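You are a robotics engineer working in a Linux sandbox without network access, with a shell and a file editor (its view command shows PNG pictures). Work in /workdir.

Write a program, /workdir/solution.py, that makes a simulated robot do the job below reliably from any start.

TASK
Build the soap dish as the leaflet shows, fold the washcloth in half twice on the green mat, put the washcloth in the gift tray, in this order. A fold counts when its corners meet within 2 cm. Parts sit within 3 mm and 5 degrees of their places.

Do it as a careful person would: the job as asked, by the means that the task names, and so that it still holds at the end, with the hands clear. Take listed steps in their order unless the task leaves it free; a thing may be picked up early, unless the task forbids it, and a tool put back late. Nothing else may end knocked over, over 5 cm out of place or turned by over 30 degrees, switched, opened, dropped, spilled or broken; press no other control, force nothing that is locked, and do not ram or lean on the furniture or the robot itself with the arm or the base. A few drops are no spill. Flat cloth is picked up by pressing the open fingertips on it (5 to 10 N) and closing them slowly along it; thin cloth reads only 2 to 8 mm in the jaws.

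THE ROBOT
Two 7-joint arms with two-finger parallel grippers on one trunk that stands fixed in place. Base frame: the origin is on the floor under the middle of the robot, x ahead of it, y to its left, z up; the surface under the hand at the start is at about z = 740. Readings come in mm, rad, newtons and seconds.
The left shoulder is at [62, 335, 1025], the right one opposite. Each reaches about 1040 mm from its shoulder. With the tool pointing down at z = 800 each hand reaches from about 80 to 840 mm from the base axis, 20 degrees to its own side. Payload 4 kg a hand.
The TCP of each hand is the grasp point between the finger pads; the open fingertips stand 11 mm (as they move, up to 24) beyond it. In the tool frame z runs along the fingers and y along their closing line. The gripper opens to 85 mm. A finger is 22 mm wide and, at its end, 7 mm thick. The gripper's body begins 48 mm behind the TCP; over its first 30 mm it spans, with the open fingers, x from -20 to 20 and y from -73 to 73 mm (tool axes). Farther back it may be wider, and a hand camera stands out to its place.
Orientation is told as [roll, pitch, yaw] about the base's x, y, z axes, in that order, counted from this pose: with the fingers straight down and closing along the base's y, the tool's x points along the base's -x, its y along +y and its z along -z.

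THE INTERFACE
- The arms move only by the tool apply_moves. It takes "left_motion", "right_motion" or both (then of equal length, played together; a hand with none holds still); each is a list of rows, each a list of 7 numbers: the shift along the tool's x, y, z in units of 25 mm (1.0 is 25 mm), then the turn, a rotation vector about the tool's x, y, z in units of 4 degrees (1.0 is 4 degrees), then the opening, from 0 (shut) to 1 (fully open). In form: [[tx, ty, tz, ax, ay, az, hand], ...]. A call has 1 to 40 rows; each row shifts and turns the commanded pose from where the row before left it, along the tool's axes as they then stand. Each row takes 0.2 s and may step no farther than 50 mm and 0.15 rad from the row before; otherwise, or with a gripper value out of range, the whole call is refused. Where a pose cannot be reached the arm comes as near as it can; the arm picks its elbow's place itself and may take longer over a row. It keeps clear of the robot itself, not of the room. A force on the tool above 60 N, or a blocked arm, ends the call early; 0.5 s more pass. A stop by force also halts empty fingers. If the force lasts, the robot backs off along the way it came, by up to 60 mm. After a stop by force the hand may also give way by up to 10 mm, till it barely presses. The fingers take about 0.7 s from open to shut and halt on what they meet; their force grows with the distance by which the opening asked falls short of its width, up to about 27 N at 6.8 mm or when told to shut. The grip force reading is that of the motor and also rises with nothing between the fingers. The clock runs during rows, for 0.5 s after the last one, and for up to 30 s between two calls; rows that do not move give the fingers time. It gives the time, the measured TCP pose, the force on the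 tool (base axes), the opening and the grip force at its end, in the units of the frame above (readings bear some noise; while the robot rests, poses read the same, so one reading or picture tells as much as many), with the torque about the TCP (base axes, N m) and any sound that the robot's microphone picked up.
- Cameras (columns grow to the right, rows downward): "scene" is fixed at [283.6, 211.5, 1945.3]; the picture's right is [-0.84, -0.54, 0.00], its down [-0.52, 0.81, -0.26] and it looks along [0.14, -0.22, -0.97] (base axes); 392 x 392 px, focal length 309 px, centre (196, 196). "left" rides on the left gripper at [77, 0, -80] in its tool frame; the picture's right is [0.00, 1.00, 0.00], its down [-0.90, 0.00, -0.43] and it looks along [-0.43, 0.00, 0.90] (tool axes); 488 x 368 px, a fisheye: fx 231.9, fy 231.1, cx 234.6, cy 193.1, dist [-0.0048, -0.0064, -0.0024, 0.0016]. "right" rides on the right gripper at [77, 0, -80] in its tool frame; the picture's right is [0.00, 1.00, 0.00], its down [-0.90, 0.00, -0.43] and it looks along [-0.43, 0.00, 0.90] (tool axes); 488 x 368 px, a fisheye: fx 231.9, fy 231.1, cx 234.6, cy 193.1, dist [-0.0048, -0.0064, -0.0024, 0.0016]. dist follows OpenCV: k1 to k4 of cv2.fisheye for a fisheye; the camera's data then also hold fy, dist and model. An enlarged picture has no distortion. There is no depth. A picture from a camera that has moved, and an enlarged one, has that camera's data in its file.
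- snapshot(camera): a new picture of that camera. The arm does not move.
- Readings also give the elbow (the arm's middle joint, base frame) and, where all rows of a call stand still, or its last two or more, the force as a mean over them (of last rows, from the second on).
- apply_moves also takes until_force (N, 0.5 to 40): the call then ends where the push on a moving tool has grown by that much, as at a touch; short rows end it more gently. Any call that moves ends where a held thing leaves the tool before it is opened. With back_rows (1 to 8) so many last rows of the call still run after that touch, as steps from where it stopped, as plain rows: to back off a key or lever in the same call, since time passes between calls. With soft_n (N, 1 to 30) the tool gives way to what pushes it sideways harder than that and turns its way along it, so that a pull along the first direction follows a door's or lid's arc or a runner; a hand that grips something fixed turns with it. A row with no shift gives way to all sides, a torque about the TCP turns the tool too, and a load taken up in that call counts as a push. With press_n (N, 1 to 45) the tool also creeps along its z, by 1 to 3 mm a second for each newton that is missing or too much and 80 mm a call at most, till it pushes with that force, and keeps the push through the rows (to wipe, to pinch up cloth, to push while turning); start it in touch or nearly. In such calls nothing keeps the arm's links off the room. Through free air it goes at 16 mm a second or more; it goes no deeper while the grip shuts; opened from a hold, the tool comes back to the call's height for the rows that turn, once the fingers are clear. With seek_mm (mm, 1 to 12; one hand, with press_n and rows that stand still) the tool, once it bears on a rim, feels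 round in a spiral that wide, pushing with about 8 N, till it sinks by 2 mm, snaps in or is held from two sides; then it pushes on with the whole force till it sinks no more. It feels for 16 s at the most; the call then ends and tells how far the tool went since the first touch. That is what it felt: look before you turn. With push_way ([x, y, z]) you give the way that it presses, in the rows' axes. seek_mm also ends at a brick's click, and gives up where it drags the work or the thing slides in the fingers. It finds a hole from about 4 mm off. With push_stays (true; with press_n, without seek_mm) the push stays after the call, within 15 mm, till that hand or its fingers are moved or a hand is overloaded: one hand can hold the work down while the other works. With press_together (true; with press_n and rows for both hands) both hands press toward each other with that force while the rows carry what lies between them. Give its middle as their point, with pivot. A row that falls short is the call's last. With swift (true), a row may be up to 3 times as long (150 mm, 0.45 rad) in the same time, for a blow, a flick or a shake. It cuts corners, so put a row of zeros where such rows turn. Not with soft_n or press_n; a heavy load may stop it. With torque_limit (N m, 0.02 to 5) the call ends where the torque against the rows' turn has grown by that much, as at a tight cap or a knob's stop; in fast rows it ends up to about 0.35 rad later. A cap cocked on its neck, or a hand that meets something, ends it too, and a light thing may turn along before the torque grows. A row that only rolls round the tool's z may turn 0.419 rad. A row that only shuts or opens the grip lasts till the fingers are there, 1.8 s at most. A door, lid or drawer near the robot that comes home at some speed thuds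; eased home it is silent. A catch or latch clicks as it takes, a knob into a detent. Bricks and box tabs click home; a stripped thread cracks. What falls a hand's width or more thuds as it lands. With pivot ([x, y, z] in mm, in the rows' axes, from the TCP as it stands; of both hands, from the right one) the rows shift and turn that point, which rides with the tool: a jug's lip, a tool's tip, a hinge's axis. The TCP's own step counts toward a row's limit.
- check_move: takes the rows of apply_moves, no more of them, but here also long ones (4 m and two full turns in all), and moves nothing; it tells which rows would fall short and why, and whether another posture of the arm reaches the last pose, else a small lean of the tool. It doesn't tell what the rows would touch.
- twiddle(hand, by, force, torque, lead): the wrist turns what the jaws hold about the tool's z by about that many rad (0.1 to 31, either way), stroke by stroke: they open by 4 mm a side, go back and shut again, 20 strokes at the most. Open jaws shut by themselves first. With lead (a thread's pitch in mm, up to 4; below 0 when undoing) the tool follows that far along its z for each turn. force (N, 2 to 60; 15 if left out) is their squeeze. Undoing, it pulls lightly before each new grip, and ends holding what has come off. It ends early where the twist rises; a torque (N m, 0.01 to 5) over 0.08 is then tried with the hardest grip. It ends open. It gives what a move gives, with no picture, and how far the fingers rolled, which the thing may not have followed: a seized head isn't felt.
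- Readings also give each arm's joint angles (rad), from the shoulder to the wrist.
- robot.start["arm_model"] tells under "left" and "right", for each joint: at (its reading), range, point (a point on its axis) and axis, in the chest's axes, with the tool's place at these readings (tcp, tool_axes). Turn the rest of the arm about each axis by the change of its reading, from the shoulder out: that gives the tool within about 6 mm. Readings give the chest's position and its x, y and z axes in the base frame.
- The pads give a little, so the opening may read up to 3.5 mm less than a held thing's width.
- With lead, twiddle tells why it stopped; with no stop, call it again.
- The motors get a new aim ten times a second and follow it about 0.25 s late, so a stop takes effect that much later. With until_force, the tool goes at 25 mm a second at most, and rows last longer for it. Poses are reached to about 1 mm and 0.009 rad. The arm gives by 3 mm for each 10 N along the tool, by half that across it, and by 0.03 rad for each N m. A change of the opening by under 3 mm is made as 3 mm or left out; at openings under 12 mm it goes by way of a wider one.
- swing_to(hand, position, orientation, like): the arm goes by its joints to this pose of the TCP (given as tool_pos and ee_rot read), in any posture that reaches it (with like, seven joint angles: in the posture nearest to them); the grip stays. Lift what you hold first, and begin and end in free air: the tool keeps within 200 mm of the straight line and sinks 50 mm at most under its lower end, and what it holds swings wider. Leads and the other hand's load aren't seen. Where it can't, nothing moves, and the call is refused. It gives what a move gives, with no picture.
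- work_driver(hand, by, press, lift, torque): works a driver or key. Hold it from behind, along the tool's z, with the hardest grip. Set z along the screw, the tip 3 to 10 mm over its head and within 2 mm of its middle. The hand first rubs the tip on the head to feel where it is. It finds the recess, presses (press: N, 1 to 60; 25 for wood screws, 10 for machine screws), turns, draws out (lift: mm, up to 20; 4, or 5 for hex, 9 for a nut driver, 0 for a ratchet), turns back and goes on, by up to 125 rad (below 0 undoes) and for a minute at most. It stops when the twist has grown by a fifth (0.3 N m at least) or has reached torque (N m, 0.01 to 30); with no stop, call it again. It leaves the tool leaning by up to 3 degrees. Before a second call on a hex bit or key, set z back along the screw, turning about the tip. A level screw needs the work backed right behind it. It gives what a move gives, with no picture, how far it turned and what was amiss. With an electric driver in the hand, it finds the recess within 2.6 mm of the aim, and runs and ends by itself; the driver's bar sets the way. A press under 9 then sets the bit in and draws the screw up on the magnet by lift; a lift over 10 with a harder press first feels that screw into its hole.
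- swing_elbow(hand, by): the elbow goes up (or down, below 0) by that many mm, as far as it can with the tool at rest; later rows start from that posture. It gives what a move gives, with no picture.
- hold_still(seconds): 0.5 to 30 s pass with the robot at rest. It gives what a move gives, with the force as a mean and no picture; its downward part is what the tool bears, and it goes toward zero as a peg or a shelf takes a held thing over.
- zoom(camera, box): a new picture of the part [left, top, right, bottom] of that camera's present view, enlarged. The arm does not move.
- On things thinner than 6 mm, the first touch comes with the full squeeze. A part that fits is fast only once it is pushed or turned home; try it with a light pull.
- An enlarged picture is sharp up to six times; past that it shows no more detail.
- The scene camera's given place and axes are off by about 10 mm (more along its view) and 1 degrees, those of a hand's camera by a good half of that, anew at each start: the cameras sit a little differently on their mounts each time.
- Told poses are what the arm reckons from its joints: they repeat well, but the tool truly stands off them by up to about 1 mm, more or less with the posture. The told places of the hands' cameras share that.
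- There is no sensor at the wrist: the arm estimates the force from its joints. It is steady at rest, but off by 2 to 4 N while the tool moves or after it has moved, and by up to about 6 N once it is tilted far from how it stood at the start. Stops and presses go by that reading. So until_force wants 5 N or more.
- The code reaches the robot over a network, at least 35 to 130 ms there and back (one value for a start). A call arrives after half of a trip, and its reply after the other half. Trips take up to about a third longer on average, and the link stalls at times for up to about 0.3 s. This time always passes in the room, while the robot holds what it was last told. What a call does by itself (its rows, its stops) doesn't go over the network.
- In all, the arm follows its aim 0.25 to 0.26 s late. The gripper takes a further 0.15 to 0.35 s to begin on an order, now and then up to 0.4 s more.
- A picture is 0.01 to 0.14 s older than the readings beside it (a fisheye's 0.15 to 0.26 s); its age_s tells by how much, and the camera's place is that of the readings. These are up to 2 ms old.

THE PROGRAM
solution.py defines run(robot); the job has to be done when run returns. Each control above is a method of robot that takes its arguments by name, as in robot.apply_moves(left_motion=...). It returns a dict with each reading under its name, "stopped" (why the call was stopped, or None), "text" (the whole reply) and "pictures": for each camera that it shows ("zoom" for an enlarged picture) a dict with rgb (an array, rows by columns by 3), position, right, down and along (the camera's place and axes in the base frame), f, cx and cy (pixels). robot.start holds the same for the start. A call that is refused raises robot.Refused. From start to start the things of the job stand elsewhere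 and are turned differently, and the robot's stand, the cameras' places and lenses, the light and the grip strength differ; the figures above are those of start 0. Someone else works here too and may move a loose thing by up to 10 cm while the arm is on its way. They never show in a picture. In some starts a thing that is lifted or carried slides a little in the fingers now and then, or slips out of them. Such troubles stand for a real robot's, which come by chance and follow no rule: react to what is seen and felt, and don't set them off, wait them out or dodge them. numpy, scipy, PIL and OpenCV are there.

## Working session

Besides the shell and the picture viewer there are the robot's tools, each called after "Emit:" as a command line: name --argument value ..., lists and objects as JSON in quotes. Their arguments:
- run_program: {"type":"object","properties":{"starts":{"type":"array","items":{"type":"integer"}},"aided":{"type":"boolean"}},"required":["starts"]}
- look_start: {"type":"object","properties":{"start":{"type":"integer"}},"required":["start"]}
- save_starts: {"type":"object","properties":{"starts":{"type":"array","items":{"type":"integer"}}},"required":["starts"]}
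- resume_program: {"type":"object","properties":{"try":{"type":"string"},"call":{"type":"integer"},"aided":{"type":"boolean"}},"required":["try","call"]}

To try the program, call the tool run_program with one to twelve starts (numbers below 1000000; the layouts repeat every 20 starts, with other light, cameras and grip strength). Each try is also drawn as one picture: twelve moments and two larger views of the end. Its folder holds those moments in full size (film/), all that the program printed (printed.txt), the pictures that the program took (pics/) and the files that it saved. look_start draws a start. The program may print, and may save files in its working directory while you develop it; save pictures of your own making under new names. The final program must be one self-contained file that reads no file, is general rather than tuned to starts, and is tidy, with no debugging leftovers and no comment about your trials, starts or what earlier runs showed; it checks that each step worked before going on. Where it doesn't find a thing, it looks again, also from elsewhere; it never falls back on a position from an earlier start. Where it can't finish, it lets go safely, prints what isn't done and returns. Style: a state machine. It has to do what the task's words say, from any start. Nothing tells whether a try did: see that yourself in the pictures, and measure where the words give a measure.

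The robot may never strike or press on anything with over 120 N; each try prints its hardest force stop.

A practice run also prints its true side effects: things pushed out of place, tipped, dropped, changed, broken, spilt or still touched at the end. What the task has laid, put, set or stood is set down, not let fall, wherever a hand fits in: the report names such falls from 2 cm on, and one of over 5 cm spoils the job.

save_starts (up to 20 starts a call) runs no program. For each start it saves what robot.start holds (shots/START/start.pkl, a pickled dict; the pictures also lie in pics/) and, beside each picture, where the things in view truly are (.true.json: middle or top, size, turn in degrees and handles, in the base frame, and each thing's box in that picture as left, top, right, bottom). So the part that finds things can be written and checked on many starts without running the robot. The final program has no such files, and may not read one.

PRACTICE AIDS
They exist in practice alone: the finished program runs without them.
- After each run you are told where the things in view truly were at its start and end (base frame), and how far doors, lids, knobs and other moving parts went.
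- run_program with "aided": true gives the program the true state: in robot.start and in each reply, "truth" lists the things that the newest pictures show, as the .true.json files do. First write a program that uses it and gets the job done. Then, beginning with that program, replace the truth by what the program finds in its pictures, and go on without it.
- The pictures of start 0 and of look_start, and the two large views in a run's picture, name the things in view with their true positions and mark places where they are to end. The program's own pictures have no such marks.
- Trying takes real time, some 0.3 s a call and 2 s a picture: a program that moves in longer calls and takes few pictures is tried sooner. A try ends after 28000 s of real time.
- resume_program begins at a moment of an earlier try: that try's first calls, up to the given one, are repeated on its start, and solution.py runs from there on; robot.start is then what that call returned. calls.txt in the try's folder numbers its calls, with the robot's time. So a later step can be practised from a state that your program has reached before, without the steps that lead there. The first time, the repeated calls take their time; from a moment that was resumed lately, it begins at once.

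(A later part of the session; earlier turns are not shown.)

View /workdir/v/a.png

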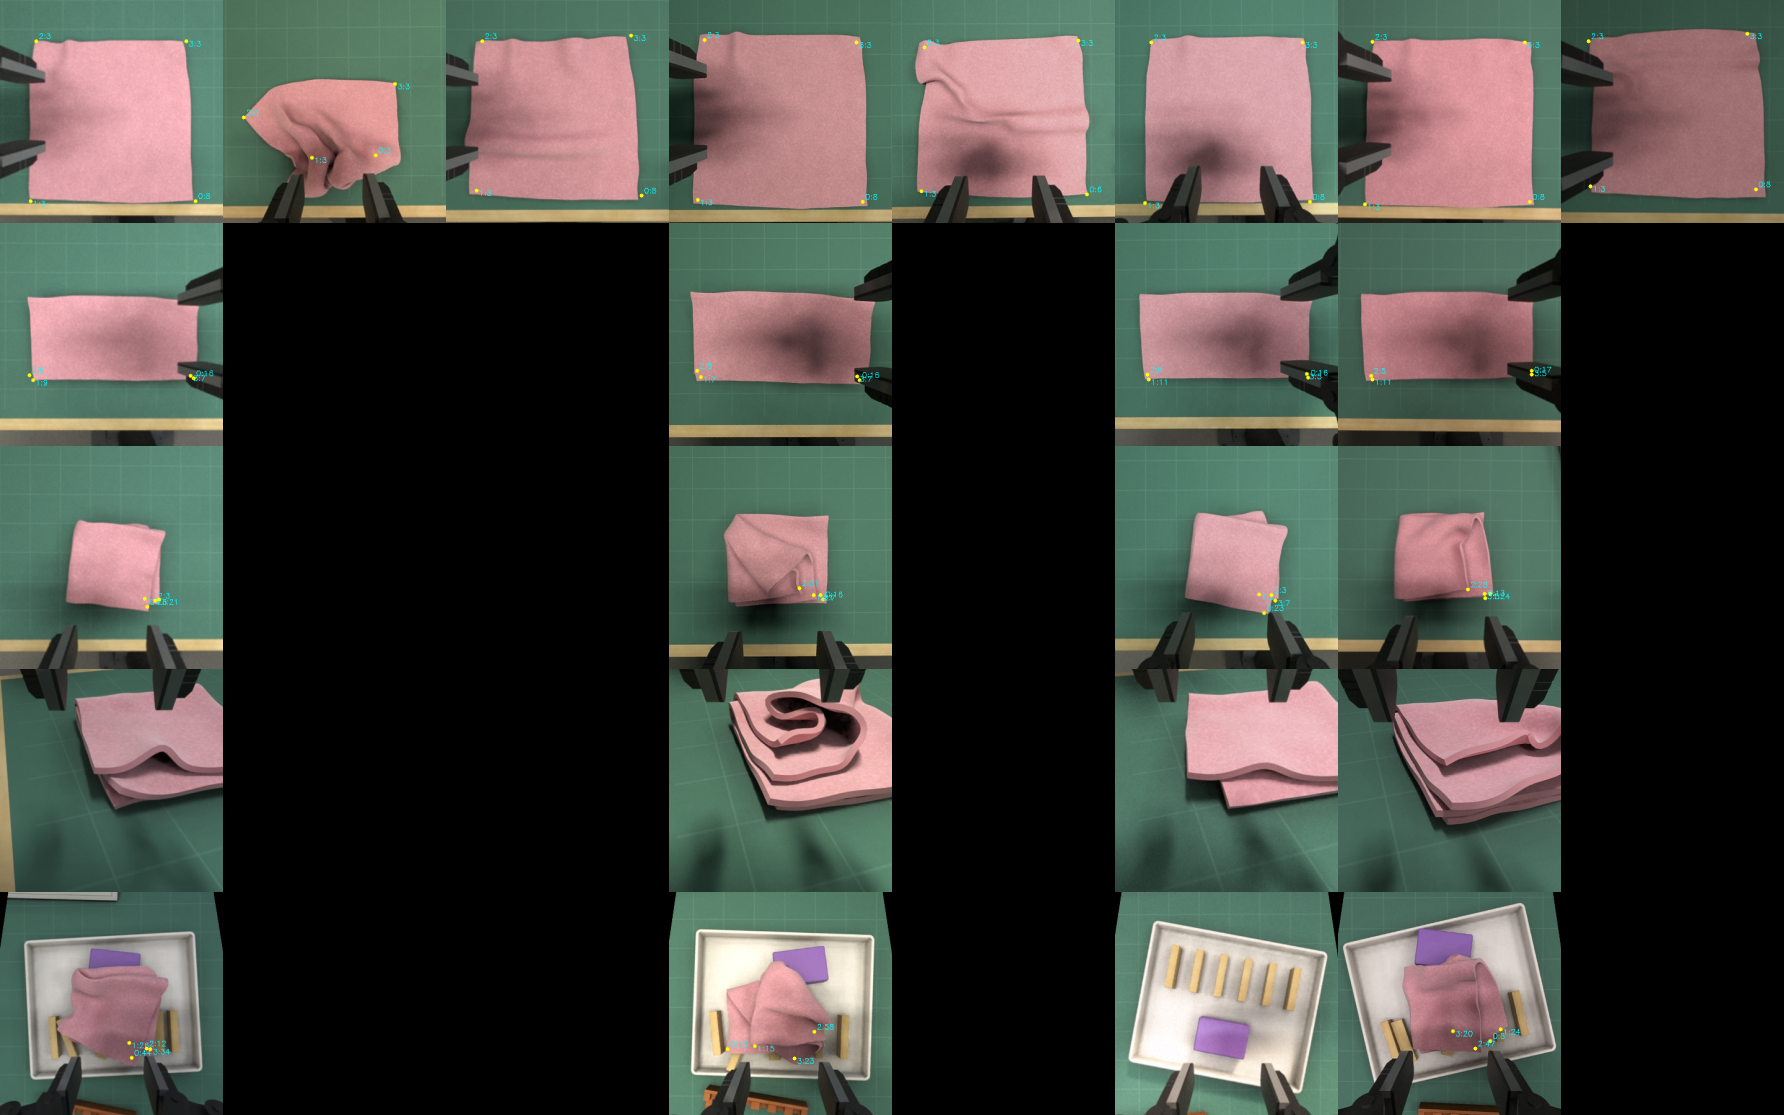

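```bash
cd /workdir && ls && ls dev runs | head -100 && cat dev/base.py
```

```text
dev
pics
runs
shots
solution.py
start0
v
dev:
base.py
blank.png
e1.py
m.sh
mont.py

runs:
002_start0
003_start0
004_start0
005_start0
006_start0
006_start10
006_start11
006_start4
007_start0
007_start10
007_start11
007_start4
008_start0
009_start0
009_start1
009_start2
009_start3
009_start4
009_start5
009_start6
009_start7
010_start0
010_start1
010_start2
010_start3
010_start4
010_start5
010_start6
010_start7
import math, time
import numpy as np
import cv2
from scipy.spatial.transform import Rotation as Rot

R0 = np.diag([-1.0, 1.0, -1.0])
PI = math.pi
def rpy2R(rpy):
    return Rot.from_euler('xyz', rpy).as_matrix() @ R0
def P(x, y, z, yaw=0.0, pitch=0.0, roll=0.0):
    return np.array([x, y, z, roll, pitch, yaw], float)
def fit_yaw(yaw, near, period=PI, lo=-0.2, hi=5.3):
    c = [yaw + k*period for k in range(-8, 9)]
    c = [a for a in c if lo <= a <= hi] or c
    return min(c, key=lambda a: abs(a-near))

class Bot:
    def __init__(s, robot):
        s.r = robot
        s.last = robot.start if 'left_tool_pos' in robot.start else robot.hold_still(seconds=0.5)
        s.grip = {h: min(1.0, s.last[h+'_width']/85.0) for h in ('left','right')}
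    def pose(s, h):
        r = list(s.last[h+'_ee_rot'])
        p = s.last[h+'_tool_pos']; sg = 1 if h=='left' else -1
        est = PI + math.atan2(p[1]-sg*330, p[0]-60) - sg*s.last[h+'_joint angles'][6]
        r[2] = est + (r[2]-est+PI)%(2*PI)-PI
        return np.array(list(s.last[h+'_tool_pos'])+r, float)
    def rows(s, h, path):
        a = s.pose(h); p, R = a[:3], rpy2R(a[3:])
        out = []
        for (b, g) in path:
            Q = rpy2R(b[3:])
            d = R.T @ (b[:3] - p) / 25.0
            w = Rot.from_matrix(R.T @ Q).as_rotvec() / math.radians(4)
            out.append([*map(float, d), *map(float, w), float(g)])
            p, R = b[:3], Q
        return out
    def line(s, h, b, g=None, step=40.0, n=None, ang=0.135, a=None):
        a = s.pose(h) if a is None else a
        g = s.grip[h] if g is None else g
        if n is None:
            n = max(1, math.ceil(np.linalg.norm(b[:3]-a[:3])/step), math.ceil(np.linalg.norm(b[3:]-a[3:])*1.1/ang))
        return [(a + (b-a)*(i/n), g) for i in range(1, n+1)]
    def play(s, paths, **kw):
        n = max(len(v) for v in paths.values())
        for a in range(0, n, 40):
            args = {}
            for h, path in paths.items():
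                path = path + [path[-1]]*(n-len(path))
                args[h+'_motion'] = s.rows(h, path[a:a+40])
                s.grip[h] = path[min(n, a+40)-1][1]
            s.last = s.r.apply_moves(**args, **kw)
            for l in s.last['text'].split('\n'):
                if 'reach' in l or 'heard' in l or 'sound' in l or 'left the' in l: print('  !!', l)
            if s.last['stopped']: break
        return s.last
    def go(s, h, b, g=None, step=40.0, n=None, **kw):
        return s.play({h: s.line(h, b, g, step, n)}, **kw)
    def both(s, bl, br, gl=None, gr=None, step=40.0, **kw):
        n = max(len(s.line('left', bl, gl, step)), len(s.line('right', br, gr, step)))
        return s.play({'left': s.line('left', bl, gl, n=n), 'right': s.line('right', br, gr, n=n)}, **kw)
    def hand(s, h, gs, **kw):
        s.last = s.r.apply_moves(**{h+'_motion': [[0,0,0,0,0,0,float(g)] for g in gs]}, **kw)
        s.grip[h] = float(gs[-1])
        return s.last
def cloth(r):
    for t in r.get('truth', []):
        if t['name']=='washcloth': return t
def pc(r, tag=''):
    c = cloth(r)
    if c: print('  cloth', tag, np.array(c['own_corners']).astype(int).tolist(), 'open', c['lies_open'], 'top', c['top_z'])
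def short(r,h):
    return f"t={r['t']} {h} pos={r[h+'_tool_pos']} rot={r[h+'_ee_rot']} F={r[h+'_contact_force']} w={r[h+'_width']} gf={r[h+'_gripper_force']} stop={r['stopped']}"
_SC=[]
def scene_zoom(robot, p, half=250):
    if not _SC: _SC.append(robot.start['pictures']['scene'] if 'scene' in robot.start.get('pictures',{}) else robot.snapshot(camera='scene')['pictures']['scene'])
    c=_SC[0]
    d = np.array(p)-c['position']; z = d@c['along']
    u = c['cx']+c['f']*(d@c['right'])/z; v = c['cy']+c['f']*(d@c['down'])/z
    s = c['f']*half/z
    return robot.zoom(camera='scene', box=[max(0,u-s),max(0,v-s),min(392,u+s),min(392,v+s)])
def look_at(eye, target, yaw=None):
    eye=np.array(eye,float); d=np.array(target,float)-eye
    yaw = math.atan2(d[1],d[0]) if yaw is None else yaw
    if yaw < -0.75: yaw += 2*PI
    tilt = math.atan2(math.hypot(d[0],d[1]), -d[2])
    pitch = 0.4446 - tilt - 0.15
    Q = rpy2R([0,pitch,yaw])
    return P(*(eye - Q@np.array([77,0,-80.])), yaw, pitch)
def project(pic, pts):
    d = np.asarray(pts, float) - pic['position']
    x, y, z = d@pic['right'], d@pic['down'], d@pic['along']
    if pic.get('model') == 'fisheye':
        r = np.hypot(x, y) + 1e-9; th = np.arctan2(r, z); k = pic['dist']; t2 = th*th
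        td = th*(1+t2*(k[0]+t2*(k[1]+t2*(k[2]+t2*k[3]))))
        return np.stack([pic['cx']+pic['f']*td*x/r, pic['cy']+pic['fy']*td*y/r], -1)
    z = np.maximum(z, 1e-3)
    return np.stack([pic['cx']+pic['f']*x/z, pic['cy']+pic['f']*y/z], -1)
def ortho(pic, c, half, z, res=1.0):
    n = int(2*half/res); a = (np.arange(n)-(n-1)/2)*res
    X, Y = np.meshgrid(c[0]+a, c[1]+a, indexing='ij')
    uv = project(pic, np.stack([X, Y, np.full_like(X, z)], -1)).astype(np.float32) - 0.5
    return cv2.remap(pic['rgb'], uv[...,0], uv[...,1], cv2.INTER_LINEAR), X, Y
def pink(rgb):
    f = rgb.astype(np.float32)+1
    return (f[...,0] > 1.15*f[...,1]) & (f[...,2] > 0.9*f[...,1]) & (f[...,0] > 50) & (f[...,0]>f[...,2])
def top_look(b, h, c, yaw, height=330, half=200, other=None):
    Q = rpy2R([0, 0.25, yaw]); eye = np.array([c[0], c[1], 740+height])
    p = P(*(eye - Q@np.array([77,0,-80.])), yaw, 0.25)
    if other is None: b.go(h, p)
    elif h=='left': b.both(p, other)
    else: b.both(other, p)
    r = b.r.zoom(camera=h, box=[234-125, 150-125, 234+125, 150+125])
    return r
def inward(pic, k):
    im, X, Y = ortho(pic, k, 50, k[2])
    m = pink(im) & (np.hypot(X-k[0], Y-k[1]) < 45)
    v = np.array([X[m].mean()-k[0], Y[m].mean()-k[1]])
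    return v/np.linalg.norm(v)
def save_top(pic, c, name, r=None, half=230):
    im, X, Y = ortho(pic, c, half, 744)
    im = np.ascontiguousarray(im[::-1, ::-1, ::-1])
    t = cloth(r) if r else None
    if t:
        for i,k in enumerate(t['own_corners']):
            q=(int(half-(k[1]-c[1])), int(half-(k[0]-c[0])))
            cv2.circle(im, q, 3, (0,255,255), -1); cv2.putText(im, f'{i}:{k[2]-740:.0f}', (q[0]+4,q[1]-4+12*(i%2)), 0, 0.4, (255,255,0))
    cv2.imwrite(name, im)
def mat(robot):
    return np.array([t for t in robot.start['truth'] if t['name']=='green mat'][0]['top'])
def pinch(b, poses, opening=0.45, press=7, rows=8):
    hs = list(poses)
    def mv(dz, **kw):
        ps = {h: poses[h]+np.array([0,0,dz,0,0,0]) for h in hs}
        if len(hs)==2: return b.both(ps['left'], ps['right'], opening, opening, **kw)
        return b.go(hs[0], ps[hs[0]], opening, **kw)
    mv(70); mv(8)
    for h in hs:
        b.go(h, poses[h]+np.array([0,0,-10,0,0,0]), n=5, until_force=6)
        r = b.hand(h, list(np.linspace(opening,0,rows+1)[1:])+[0,0], press_n=press)
        print(short(r,h))
def ang(v): return math.atan2(v[1], v[0])
def wrap(a): return (a+PI)%(2*PI)-PI
def unit(a): return np.array([math.cos(a), math.sin(a)])
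def rot2(a): return np.array([[math.cos(a),-math.sin(a)],[math.sin(a),math.cos(a)]])
def chain(b, h, poses, g=None, step=30, ns=None):
    a=b.pose(h); out=[]
    for i,p in enumerate(poses):
        out+=b.line(h,p,g,step,a=a,n=None if ns is None else ns[i]); a=p
    return out
def chain2(b, L, R, step=30, gl=None, gr=None, **kw):
    al,ar=b.pose('left'),b.pose('right'); ns=[]
    for l,r in zip(L,R):
        ns.append(max(len(b.line('left',l,a=al,step=step)),len(b.line('right',r,a=ar,step=step)))); al,ar=l,r
    return b.play({'left':chain(b,'left',L,gl,ns=ns),'right':chain(b,'right',R,gr,ns=ns)}, **kw)

def az(h, p): return math.atan2(p[1]-(330 if h=='left' else -330), p[0]-60)
def fy(h, p, yaw, near=None, period=PI):
    a=az(h,p)
    return fit_yaw(yaw, a+PI if near is None else near, period, a+0.45, a+2*PI-0.45)
def look(b, h, c, name=None, yaw=None, height=300, other=None):
    r = top_look(b,h,c,fy(h,c,0,b.pose(h)[5],PI/2) if yaw is None else yaw,height=height,other=other); pc(r,name)
    if name: save_top(r['pictures']['zoom'],c,name+'.png',r,half=180)
    return r['pictures']['zoom'], np.array(cloth(r)['own_corners'])

_FR=[[432.0, -258.0], [333.0, -227.0], [411.0, -317.0], [434.0, -207.0], [507.0, -84.0], [434.0, -139.0], [440.0, -342.0], [381.0, -215.0], [332.0, -294.0], [384.0, -295.0], [537.0, -375.0], [338.0, -264.0], [420.0, -295.0], [374.0, -292.0], [377.0, -307.0], [370.0, -263.0], [487.0, -182.0], [482.0, -249.0], [417.0, -390.0], [478.0, -205.0]]
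def layout(robot):
    c=[t for t in robot.start['truth'] if t['name']=='soap dish frame'][0]['centre'][:2]
    return int(np.argmin(np.linalg.norm(np.array(_FR)-c,axis=1)))

def home(b):
    for h,p in (('left',(430,230,1000)),('right',(430,-330,1000))):
        b.last=b.r.swing_to(hand=h,position=list(p),orientation=[0,0,PI],like=[0,0.4,0,1.5,0,1.2,0])
    print(b.last['t'],b.last['left_joint angles'],b.last['right_joint angles'],b.last['left_elbow'],b.last['right_elbow'])
def pinch(b, poses, opening=0.45, press=7, rows=8, hover=70):
    hs = list(poses)
    dz=lambda p,d: p+np.array([0,0,d,0,0,0])
    n=max(len(b.line(h,dz(poses[h],hover))) for h in hs)
    b.play({h: b.line(h,dz(poses[h],hover),opening,n=n)+b.line(h,dz(poses[h],4),opening,n=3,a=dz(poses[h],hover)) for h in hs})
    for h in hs:
        b.go(h, dz(poses[h],-10), n=3, until_force=6)
    rw=[[0,0,0,0,0,0,float(g)] for g in list(np.linspace(opening,0,rows+1)[1:])+[0,0]]
    b.last=r=b.r.apply_moves(**{h+'_motion':rw for h in hs}, press_n=press)
    for h in hs: b.grip[h]=0
    print('  pinch',r['t'],[(r[h+'_tool_pos'][2],r[h+'_width'],r[h+'_gripper_force']) for h in hs])
def release(b, hs, g=0.45, up=80):
    b.play({h:[(b.pose(h),g)]*4+b.line(h,b.pose(h)+np.array([0,0,up,0,0,0]),g,n=4) for h in hs})
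def spread(b, robot, M):
    c = cloth(robot.start); C=np.array(c['own_corners']); cen=np.array(c['centre'][:2])
    e=C[3,:2]-C[2,:2]; turn=wrap(-PI/2-ang(e)); mid=(C[2,:2]+C[3,:2])/2
    W=np.array([M[0]-185,M[1]+200])
    cen2=W+rot2(turn)@(cen-mid)
    yaw=fy('left',cen,ang(e)-PI/2,PI+0.5)
    b.go('left',P(*cen,850,yaw),0.8)
    b.go('left',P(*cen,775,yaw))
    r=b.go('left',P(*cen,750,yaw),n=5,until_force=6)
    z=b.pose('left')[2]
    r=b.go('left',P(*cen2,z,yaw+turn),step=15,press_n=5)
    b.go('left',P(*cen2,860,yaw+turn))
    pic,C=look(b,'left',cen2,'top0')
    po={}; a_in={}
    for h,k in (('left',C[2]),('right',C[3])):
        inw=inward(pic,k); a_in[h]=ang(inw)
        po[h]=P(*(k[:2]+inw*23),768,fy(h,k,a_in[h]-PI/2))
    pinch(b,po,0.48)
    yl=po['left'][5]+wrap(-3*PI/4-a_in['left']); yr=po['right'][5]+wrap(3*PI/4-a_in['right'])
    hw=110; x0=M[0]-365+20; yc=W[1]
    wp=[(W[0]-30,1040),(x0-10,1040),(x0+10,1000),(x0+222,790),(x0+230,772)]
    r=chain2(b,[P(x,yc+hw,z,yl) for x,z in wp],[P(x,yc-hw,z,yr) for x,z in wp],step=28)
    release(b,['left','right'])
    return np.array([x0+125,yc])
def dz(p,d): return p+np.array([0,0,d,0,0,0])
def pinch(b, poses, opening=0.45, press=7, rows=8, hover=70, anchor=None):
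    hs = list(poses)
    n=max(len(b.line(h,dz(poses[h],hover))) for h in hs)
    b.play({h: b.line(h,dz(poses[h],hover),opening,n=n)+b.line(h,dz(poses[h],4),opening,n=3,a=dz(poses[h],hover)) for h in hs})
    for h in hs:
        b.go(h, dz(poses[h],-14), n=3, until_force=6)
    args={}
    for h in hs:
        s=0.0
        if anchor: s=(rpy2R(poses[h][3:])[:2,1]@anchor[h])*(opening*85-5)/2/rows/25
        args[h+'_motion']=[[0,s,0,0,0,0,float(g)] for g in np.linspace(opening,0,rows+1)[1:]]+[[0,0,0,0,0,0,0]]*2
    b.last=r=b.r.apply_moves(**args, press_n=press)
    for h in hs: b.grip[h]=0
    print('  pinch',r['t'],[(r[h+'_tool_pos'][2],r[h+'_width'],r[h+'_gripper_force']) for h in hs])
def spread(b, robot, M):
    c = cloth(robot.start); C=np.array(c['own_corners']); cen=np.array(c['centre'][:2])
    e=C[3,:2]-C[2,:2]; turn=wrap(-PI/2-ang(e)); mid=(C[2,:2]+C[3,:2])/2
    W=np.array([M[0]-195,min(M[1]+200,190)])
    cen2=W+rot2(turn)@(cen-mid)
    yaw=fy('left',cen,ang(e)-PI/2,PI+0.5)
    b.go('left',P(*cen,850,yaw),0.8)
    b.go('left',P(*cen,775,yaw))
    r=b.go('left',P(*cen,750,yaw),n=5,until_force=6)
    z=b.pose('left')[2]
    r=b.go('left',P(*cen2,z,yaw+turn),step=15,press_n=5)
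    b.go('left',P(*cen2,860,yaw+turn))
    pic,C=look(b,'left',cen2,'top0')
    po={}; a_in={}
    for h,k in (('left',C[2]),('right',C[3])):
        inw=inward(pic,k); a_in[h]=ang(inw)
        po[h]=P(*(k[:2]+inw*20),768,fy(h,k,a_in[h]-PI/2))
    pinch(b,po,0.48,anchor={h:unit(a_in[h]) for h in a_in})
    b.r.zoom(camera='left',box=[174,160,294,280])
    yl=po['left'][5]+wrap(-3*PI/4-a_in['left']); yr=po['right'][5]+wrap(3*PI/4-a_in['right'])
    x0=M[0]-365+30; yc=W[1]
    wp=[(W[0]-20,85,850),(W[0]-50,100,1035),(x0-10,103,1035),(x0+10,103,1000),(x0+214,103,790),(x0+222,103,772)]
    r=chain2(b,[P(x,yc+w,z,yl) for x,w,z in wp],[P(x,yc-w,z,yr) for x,w,z in wp],step=28)
    release(b,['left','right'])
    return np.array([x0+125,yc])
def corners_err(C):
    return np.round(np.linalg.norm(C[:,None,:2]-C[None,:,:2],axis=2).max())
def side_look(b,h,k,d,name,dist=150,height=60):
    eye=np.array([*(k[:2]+unit(d)*dist),740+height+70])
    p=look_at(eye,[k[0],k[1],750]); p[5]=fy(h,p,p[5],period=2*PI)
    b.play({h:chain(b,h,[dz(p,60),p],step=45)})
    r=b.r.zoom(camera=h,box=[234-75,158-60,234+75,158+90])
    cv2.imwrite(name+'.png',cv2.resize(r['pictures']['zoom']['rgb'][::-1,::-1,::-1],(360,360),interpolation=cv2.INTER_AREA))
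    b.go(h,dz(p,100))
```

```bash
cd /workdir && cat dev/e1.py; cat dev/m.sh; cat dev/mont.py; ls shots/0 shots/0/pics; cat shots/0/pics/000_left.true.json | head -120
```

```text
def run(robot):
    t0=time.time()
    b = Bot(robot); M=mat(robot); k=layout(robot); V=k%4
    tray=[t for t in robot.start['truth'] if t['name']=='gift tray'][0]
    home(b)
    cen=spread(b,robot,M)
    park=P(400,-250,950,b.pose('right')[5])
    pic,C=look(b,'left',cen,'top1',other=park)
    if cloth(b.r.zoom(camera='left',box=[100,20,370,290]))['lies_open']<0.95: return
    C=C[:,:2]; cen=C.mean(0)
    ex=((C[2]+C[3])-(C[0]+C[1])); ex/=np.linalg.norm(ex); ey=np.array([-ex[1],ex[0]]); a=ang(ex)
    yl=a+1.5*PI; yr=a+PI/2
    gl=(C[1]+C[2])/2-ey*22; gr=(C[0]+C[3])/2+ey*22
    pinch(b,{'left':P(*gl,768,yl),'right':P(*gr,768,yr)},0.45)
    wp=[(-40,860),(-100,905),(-135,905),(-105,880),(20,795),(60,774)]
    chain2(b,[P(*(gl+ex*d),z,yl) for d,z in wp],[P(*(gr+ex*d),z,yr) for d,z in wp],step=22)
    release(b,['left','right'])
    pic,C=look(b,'left',cen,'top2',other=park)
    C=C[:,:2]; print('FOLD1',C[1]-C[2],C[0]-C[3])
    im,X,Y=ortho(pic,cen,220,748); m=pink(im); cen=np.array([X[m].mean(),Y[m].mean()])
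    ey=(C[1]+C[2]-C[0]-C[3]); ey/=np.linalg.norm(ey); a=ang(ey); ex=unit(a-PI/2)
    mid=C.mean(0); g=cen+ey*((mid-cen)@ey)
    yaw=a+PI/2   # tool y = -ey
    if V<2:
        pinch(b,{'left':P(*g,772,yaw)},0.7 if V==0 else 0.55,press=10 if V==0 else 7,rows=12)
        # roll>0: fingertips toward tool +y = -ey
        ro=0.6 if V==0 else 0.0
        wp=[(0,915,0),(-110,915,ro),(-60,885,ro),(60,800,ro),(100,780,ro)]
        b.play({'left':chain(b,'left',[P(*(g+ey*d),z,yaw,0,r) for d,z,r in wp],step=22)})
        release(b,['left'],0.55); fold=ey; c2=g+ey*45
    else:
        e=g+ey*(133-14)-ex*(0 if V==2 else 20)
        pinch(b,{'left':P(*e,772,yaw)},0.5,anchor={'left':-ey})
        e=b.pose('left')[:2]
        D=266-32-45; L=[]
        ro=0 if V==2 else -0.6
        for t in np.linspace(0,1,13)[1:]:
            d=D*(1-math.cos(PI*t))/2; z=772+85*math.sin(PI*t)+16*t
            L.append(P(*(e-ey*d),z,yaw,0,ro*t))
        b.play({'left':chain(b,'left',L,step=20)})
        b.r.zoom(camera='left',box=[134,110,334,310])
        b.hand('left',[0.5]*4)
        b.r.zoom(camera='left',box=[134,110,334,310])
        b.go('left',L[-1]+np.array([*(-ey*80),0,0,0,0]),step=10)
        release(b,['left'],0.5); fold=ey; c2=g-ey*60
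    pic,C=look(b,'left',c2,'top3')
    print('FOLD2',V,corners_err(C))
    im,X,Y=ortho(pic,c2,220,752); m=pink(im); pts=np.stack([X[m],Y[m]],1); cen=pts.mean(0)
    b.go('left',P(430,330,1000,PI))
    side_look(b,'right',C.mean(0),-PI/2-0.3,'side3')
    # carry
    g=cen+fold*(np.percentile((pts-cen)@fold,99.7)-12)
    yaw=fy('right',g,ang(fold)+PI/2,PI)
    pinch(b,{'right':P(*g,776,yaw)},0.6,anchor={'right':-fold})
    g=b.pose('right')[:2]
    T=np.array(tray['top'][:2]); ta=math.radians(tray['yaw']); ta=ang(fold)+(ta-ang(fold)+PI/2)%PI-PI/2; td=unit(ta); y2=yaw+ta-ang(fold)
    L=[P(*(g-fold*50),850,yaw),P(*(g-fold*90),915,yaw),P(*(T-td*70),925,y2),P(*(T-td*50),885,y2),P(*(T+td*45),800,y2),P(*(T+td*60),782,y2)]
    b.play({'right':chain(b,'right',L[:3],step=25)})
    scene_zoom(robot,L[2][:3]-[0,0,60],130)
    b.play({'right':chain(b,'right',L[3:],step=15)})
    release(b,['right'],0.6)
    pic,C=look(b,'right',T,'top4',height=260)
    print('TRAY',V,corners_err(C),'real',time.time()-t0)
#!/bin/bash
# m.sh RUN scale name1 name2 ... : rows = names, columns = starts
R=$1; S=$2; shift; shift
D=$(ls -d runs/${R}_start* | sort -V); N=$(echo "$D" | wc -l); F=""
for n in "$@"; do for d in $D; do [ -f $d/$n ] && F="$F $d/$n" || F="$F dev/blank.png"; done; done
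python3 dev/mont.py v/a.png ${COLS:-$N} $S $F; echo $D
import sys, cv2, numpy as np
def mont(ims, cols, out, scale=1.0):
    ims=[cv2.imread(i) if isinstance(i,str) else i for i in ims]
    ims=[cv2.resize(i,None,fx=scale,fy=scale,interpolation=cv2.INTER_AREA if scale<1 else cv2.INTER_CUBIC) for i in ims]
    H=max(i.shape[0] for i in ims); W=max(i.shape[1] for i in ims)
    rows=(len(ims)+cols-1)//cols
    g=np.zeros((rows*H,cols*W,3),np.uint8)
    for k,i in enumerate(ims):
        if i.ndim==2: i=np.dstack([i]*3)
        g[(k//cols)*H:(k//cols)*H+i.shape[0],(k%cols)*W:(k%cols)*W+i.shape[1]]=i
    cv2.imwrite(out,g)
if __name__=='__main__':
    mont(sys.argv[4:], int(sys.argv[2]), sys.argv[1], float(sys.argv[3]))
shots/0:
pics
start.pkl

shots/0/pics:
000_left.json
000_left.png
000_left.true.json
000_right.json
000_right.png
000_right.true.json
000_scene.json
000_scene.png
000_scene.true.json
{"time_s": 0.0, "things": [{"name": "soap dish frame", "centre": [432.0, -258.0, 748.0], "size": [162.0, 78.0, 17.0], "yaw": -102.0, "tilt": 0, "foot_top_z": [740.0, 757.0], "box": [54, 143, 123, 198]}, {"name": "wooden slat", "centre": [583.0, -214.0, 754.0], "size": [67.0, 12.0, 18.0], "yaw": -177.0, "tilt": 0, "foot_top_z": [745.0, 763.0], "box": [111, 221, 127, 250]}, {"name": "wooden slat", "centre": [585.0, -252.0, 754.0], "size": [67.0, 12.0, 18.0], "yaw": -177.0, "tilt": 0, "foot_top_z": [745.0, 763.0], "box": [97, 222, 113, 250]}, {"name": "wooden slat", "centre": [587.0, -290.0, 754.0], "size": [67.0, 12.0, 18.0], "yaw": -177.0, "tilt": 0, "foot_top_z": [745.0, 763.0], "box": [84, 221, 101, 249]}, {"name": "wooden slat", "centre": [589.0, -328.0, 754.0], "size": [67.0, 12.0, 18.0], "yaw": -177.0, "tilt": 0, "foot_top_z": [745.0, 763.0], "box": [73, 221, 90, 249]}, {"name":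 "wooden slat", "centre": [591.0, -366.0, 754.0], "size": [67.0, 12.0, 18.0], "yaw": -177.0, "tilt": 0, "foot_top_z": [745.0, 763.0], "box": [63, 220, 78, 247]}, {"name": "wooden slat", "centre": [592.0, -404.0, 754.0], "size": [67.0, 12.0, 18.0], "yaw": -177.0, "tilt": 0, "foot_top_z": [745.0, 763.0], "box": [53, 221, 69, 247]}, {"name": "violet soap bar", "centre": [681.0, -305.0, 757.0], "size": [78.0, 52.0, 25.0], "yaw": -87.0, "tilt": 0, "foot_top_z": [745.0, 770.0], "box": [82, 252, 117, 277]}, {"name": "washcloth", "centre": [547.0, 248.0, 758.0], "corners": [[446.0, 218.0, 762.0], [621.0, 180.0, 749.0], [683.0, 275.0, 745.0], [451.0, 346.0, 752.0]], "top_z": 797.0, "own_corners": [[599.0, 202.0, 743.0], [500.0, 245.0, 743.0], [451.0, 346.0, 752.0], [683.0, 275.0, 745.0]], "lies_open": 0.44, "box": [292, 180, 379, 258]}, {"name": "green mat", "top": [734.0, -80.0, 740.0], "size": [960.0, 730.0], "yaw": 90.0}, {"name": "gift tray", "top": [634.0, -307.0, 745.0], "size": [260.0, 210.0], "yaw": -87.0}, {"name": "gift tray", "centre": [634.0, -307.0, 752.0], "size": [270.0, 220.0, 24.0], "yaw": -87.0, "tilt": 0, "foot_top_z": [740.0, 764.0], "box": [41, 206, 143, 289]}, {"name": "wing nut", "centre": [661.0, -650.0, 758.0], "size": [35.0, 17.0, 21.0], "yaw": -180.0, "tilt": 0, "foot_top_z": [748.0, 769.0], "box": [15, 240, 24, 251]}]}
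```

View /workdir/start0/pics/000_right.png

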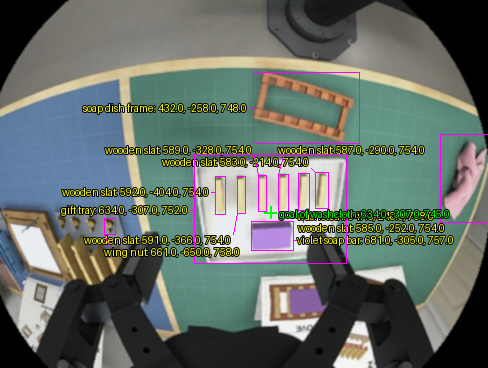

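```bash
cd /workdir && ls runs/002_start0 runs/002_start0/pics runs/003_start0/pics | head -80; cat runs/002_start0/printed.txt | head -40; cat start0/pics/000_right.json
```

```text
runs/002_start0:
calls.txt
film
film.png
pics
printed.txt
solution.py

runs/002_start0/pics:
000_left.json
000_left.png
000_right.json
000_right.png
000_scene.json
000_scene.png
002_left.json
002_left.png
003_zoom.json
003_zoom.png
004_zoom.json
004_zoom.png
005_zoom.json
005_zoom.png
007_zoom.json
007_zoom.png
008_zoom.json
008_zoom.png

runs/003_start0/pics:
000_left.json
000_left.png
000_right.json
000_right.png
000_scene.json
000_scene.png
003_left.json
003_left.png
004_zoom.json
004_zoom.png
005_zoom.json
005_zoom.png
006_zoom.json
006_zoom.png
007_zoom.json
007_zoom.png
008_zoom.json
008_zoom.png
012_right.json
012_right.png
013_zoom.json
013_zoom.png
014_zoom.json
014_zoom.png
015_zoom.json
015_zoom.png
017_zoom.json
017_zoom.png
['Refused', 'start']
t: 2.1
left_tool_pos: [620.2, 19.6, 999.7]
left_ee_rot: [0.0, -0.494, 0.003]
left_contact_force: [0.7, 1.4, -0.2]
left_torque: [-0.19, 0.2, 0.16]
left_width: 85.1
left_gripper_force: 0.1
left_joint angles: [0.485, 0.578, -0.269, 1.361, 0.59, 0.902, 2.155]
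left_elbow: [265.1, 229.1, 1377.9]
right_tool_pos: [470.0, -260.1, 880.2]
right_ee_rot: [-0.002, -0.001, 0.002]
right_contact_force: [-0.2, 0.2, -0.2]
right_torque: [-0.08, 0.01, 0.05]
right_width: 85.1
right_gripper_force: 0.0
right_joint angles: [0.881, 0.658, 1.094, 1.888, -0.684, 1.03, -2.63]
right_elbow: [233.1, -134.0, 1354.1]
left joints allow a turn about the tool's z of: [1.047, -6.283]
right joints allow a turn about the tool's z of: [0.873, -6.283]
chest position: [0.0, -0.0, 1024.9]
chest axes: [[1.0, 0.0, 0.0], [0.0, 1.0, 0.0], [0.0, 0.0, 1.0]]
dict_keys(['stopped', 'text', 't', 'left_tool_pos', 'left_ee_rot', 'left_contact_force', 'left_torque', 'left_width', 'left_gripper_force', 'left_joint angles', 'left_elbow', 'right_tool_pos', 'right_ee_rot', 'right_contact_force', 'right_torque', 'right_width', 'right_gripper_force', 'right_joint angles', 'right_elbow', "left joints allow a turn about the tool's z of", "right joints allow a turn about the tool's z of", 'chest position', 'chest axes', 'truth', 'pictures']) dict_keys([]) 2.4073891639709473
taken dict_keys(['left']) 3.971924066543579
1.30 times; it has an f, cx and cy of its own {'position': array([ 514.2,   18.8, 1033.2]), 'right': array([-0.0032,  1.    ,  0.0011]), 'down': array([0.5894, 0.001 , 0.8078]), 'along': array([ 0.8078,  0.0033, -0.5894]), 'f': 301.8, 'cx': 230.8, 'cy': 272.6, 'age_s': 0.183, 'rgb': (488, 488, 3)} 4.871514081954956
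2.14 times; it has an f, cx and cy of its own {'position': array([ 392.9, -260.7,  960.4]), 'right': array([-5.e-04,  1.e+00, -5.e-04]), 'down': array([9.017e-01, 7.000e-04, 4.324e-01]), 'along': array([ 4.324e-01, -2.000e-04, -9.017e-01]), 'f': 495.5, 'cx': 227.0, 'cy': 445.8, 'age_s': 0.229, 'rgb': (488, 488, 3)} 5.773599863052368
3.02 times; it has an f, cx and cy of its own 6.212412118911743
t: 4.7
left_tool_pos: [560.3, 250.2, 919.6]
left_ee_rot: [-0.004, -0.005, -0.002]
left_contact_force: [3.1, -1.9, 0.2]
left_torque: [0.29, 0.44, 0.15]
left_width: 85.1
left_gripper_force: 0.1
left_joint angles: [-0.096, 0.616, -0.415, 1.482, 0.264, 1.094, 2.773]
left_elbow: [299.0, 359.1, 1370.0]
right_tool_pos: [619.6, -299.9, 880.0]
right_ee_rot: [-0.002, -0.001, 0.002]
right_contact_force: [-0.9, -0.1, -0.1]
right_torque: [-0.07, 0.01, -0.03]
{"position": [413.9, -375.4, 1120.3], "right": [-0.0009, 1.0, -0.0002], "down": [0.9017, 0.0008, 0.4322], "along": [0.4322, 0.0002, -0.9017], "f": 231.9, "cx": 234.6, "cy": 193.1, "fy": 231.1, "dist": [-0.0048, -0.0064, -0.0024, 0.0016], "model": "fisheye", "age_s": 0.239}
```

```bash
cd /workdir && python3 dev/mont.py v/a.png 3 1.0 runs/002_start0/pics/00[34578]_zoom.png runs/003_start0/pics/01[3457]_zoom.png; python3 dev/mont.py v/b.png 3 1.0 runs/003_start0/pics/00[45678]_zoom.png
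```

```text
(no output)
```

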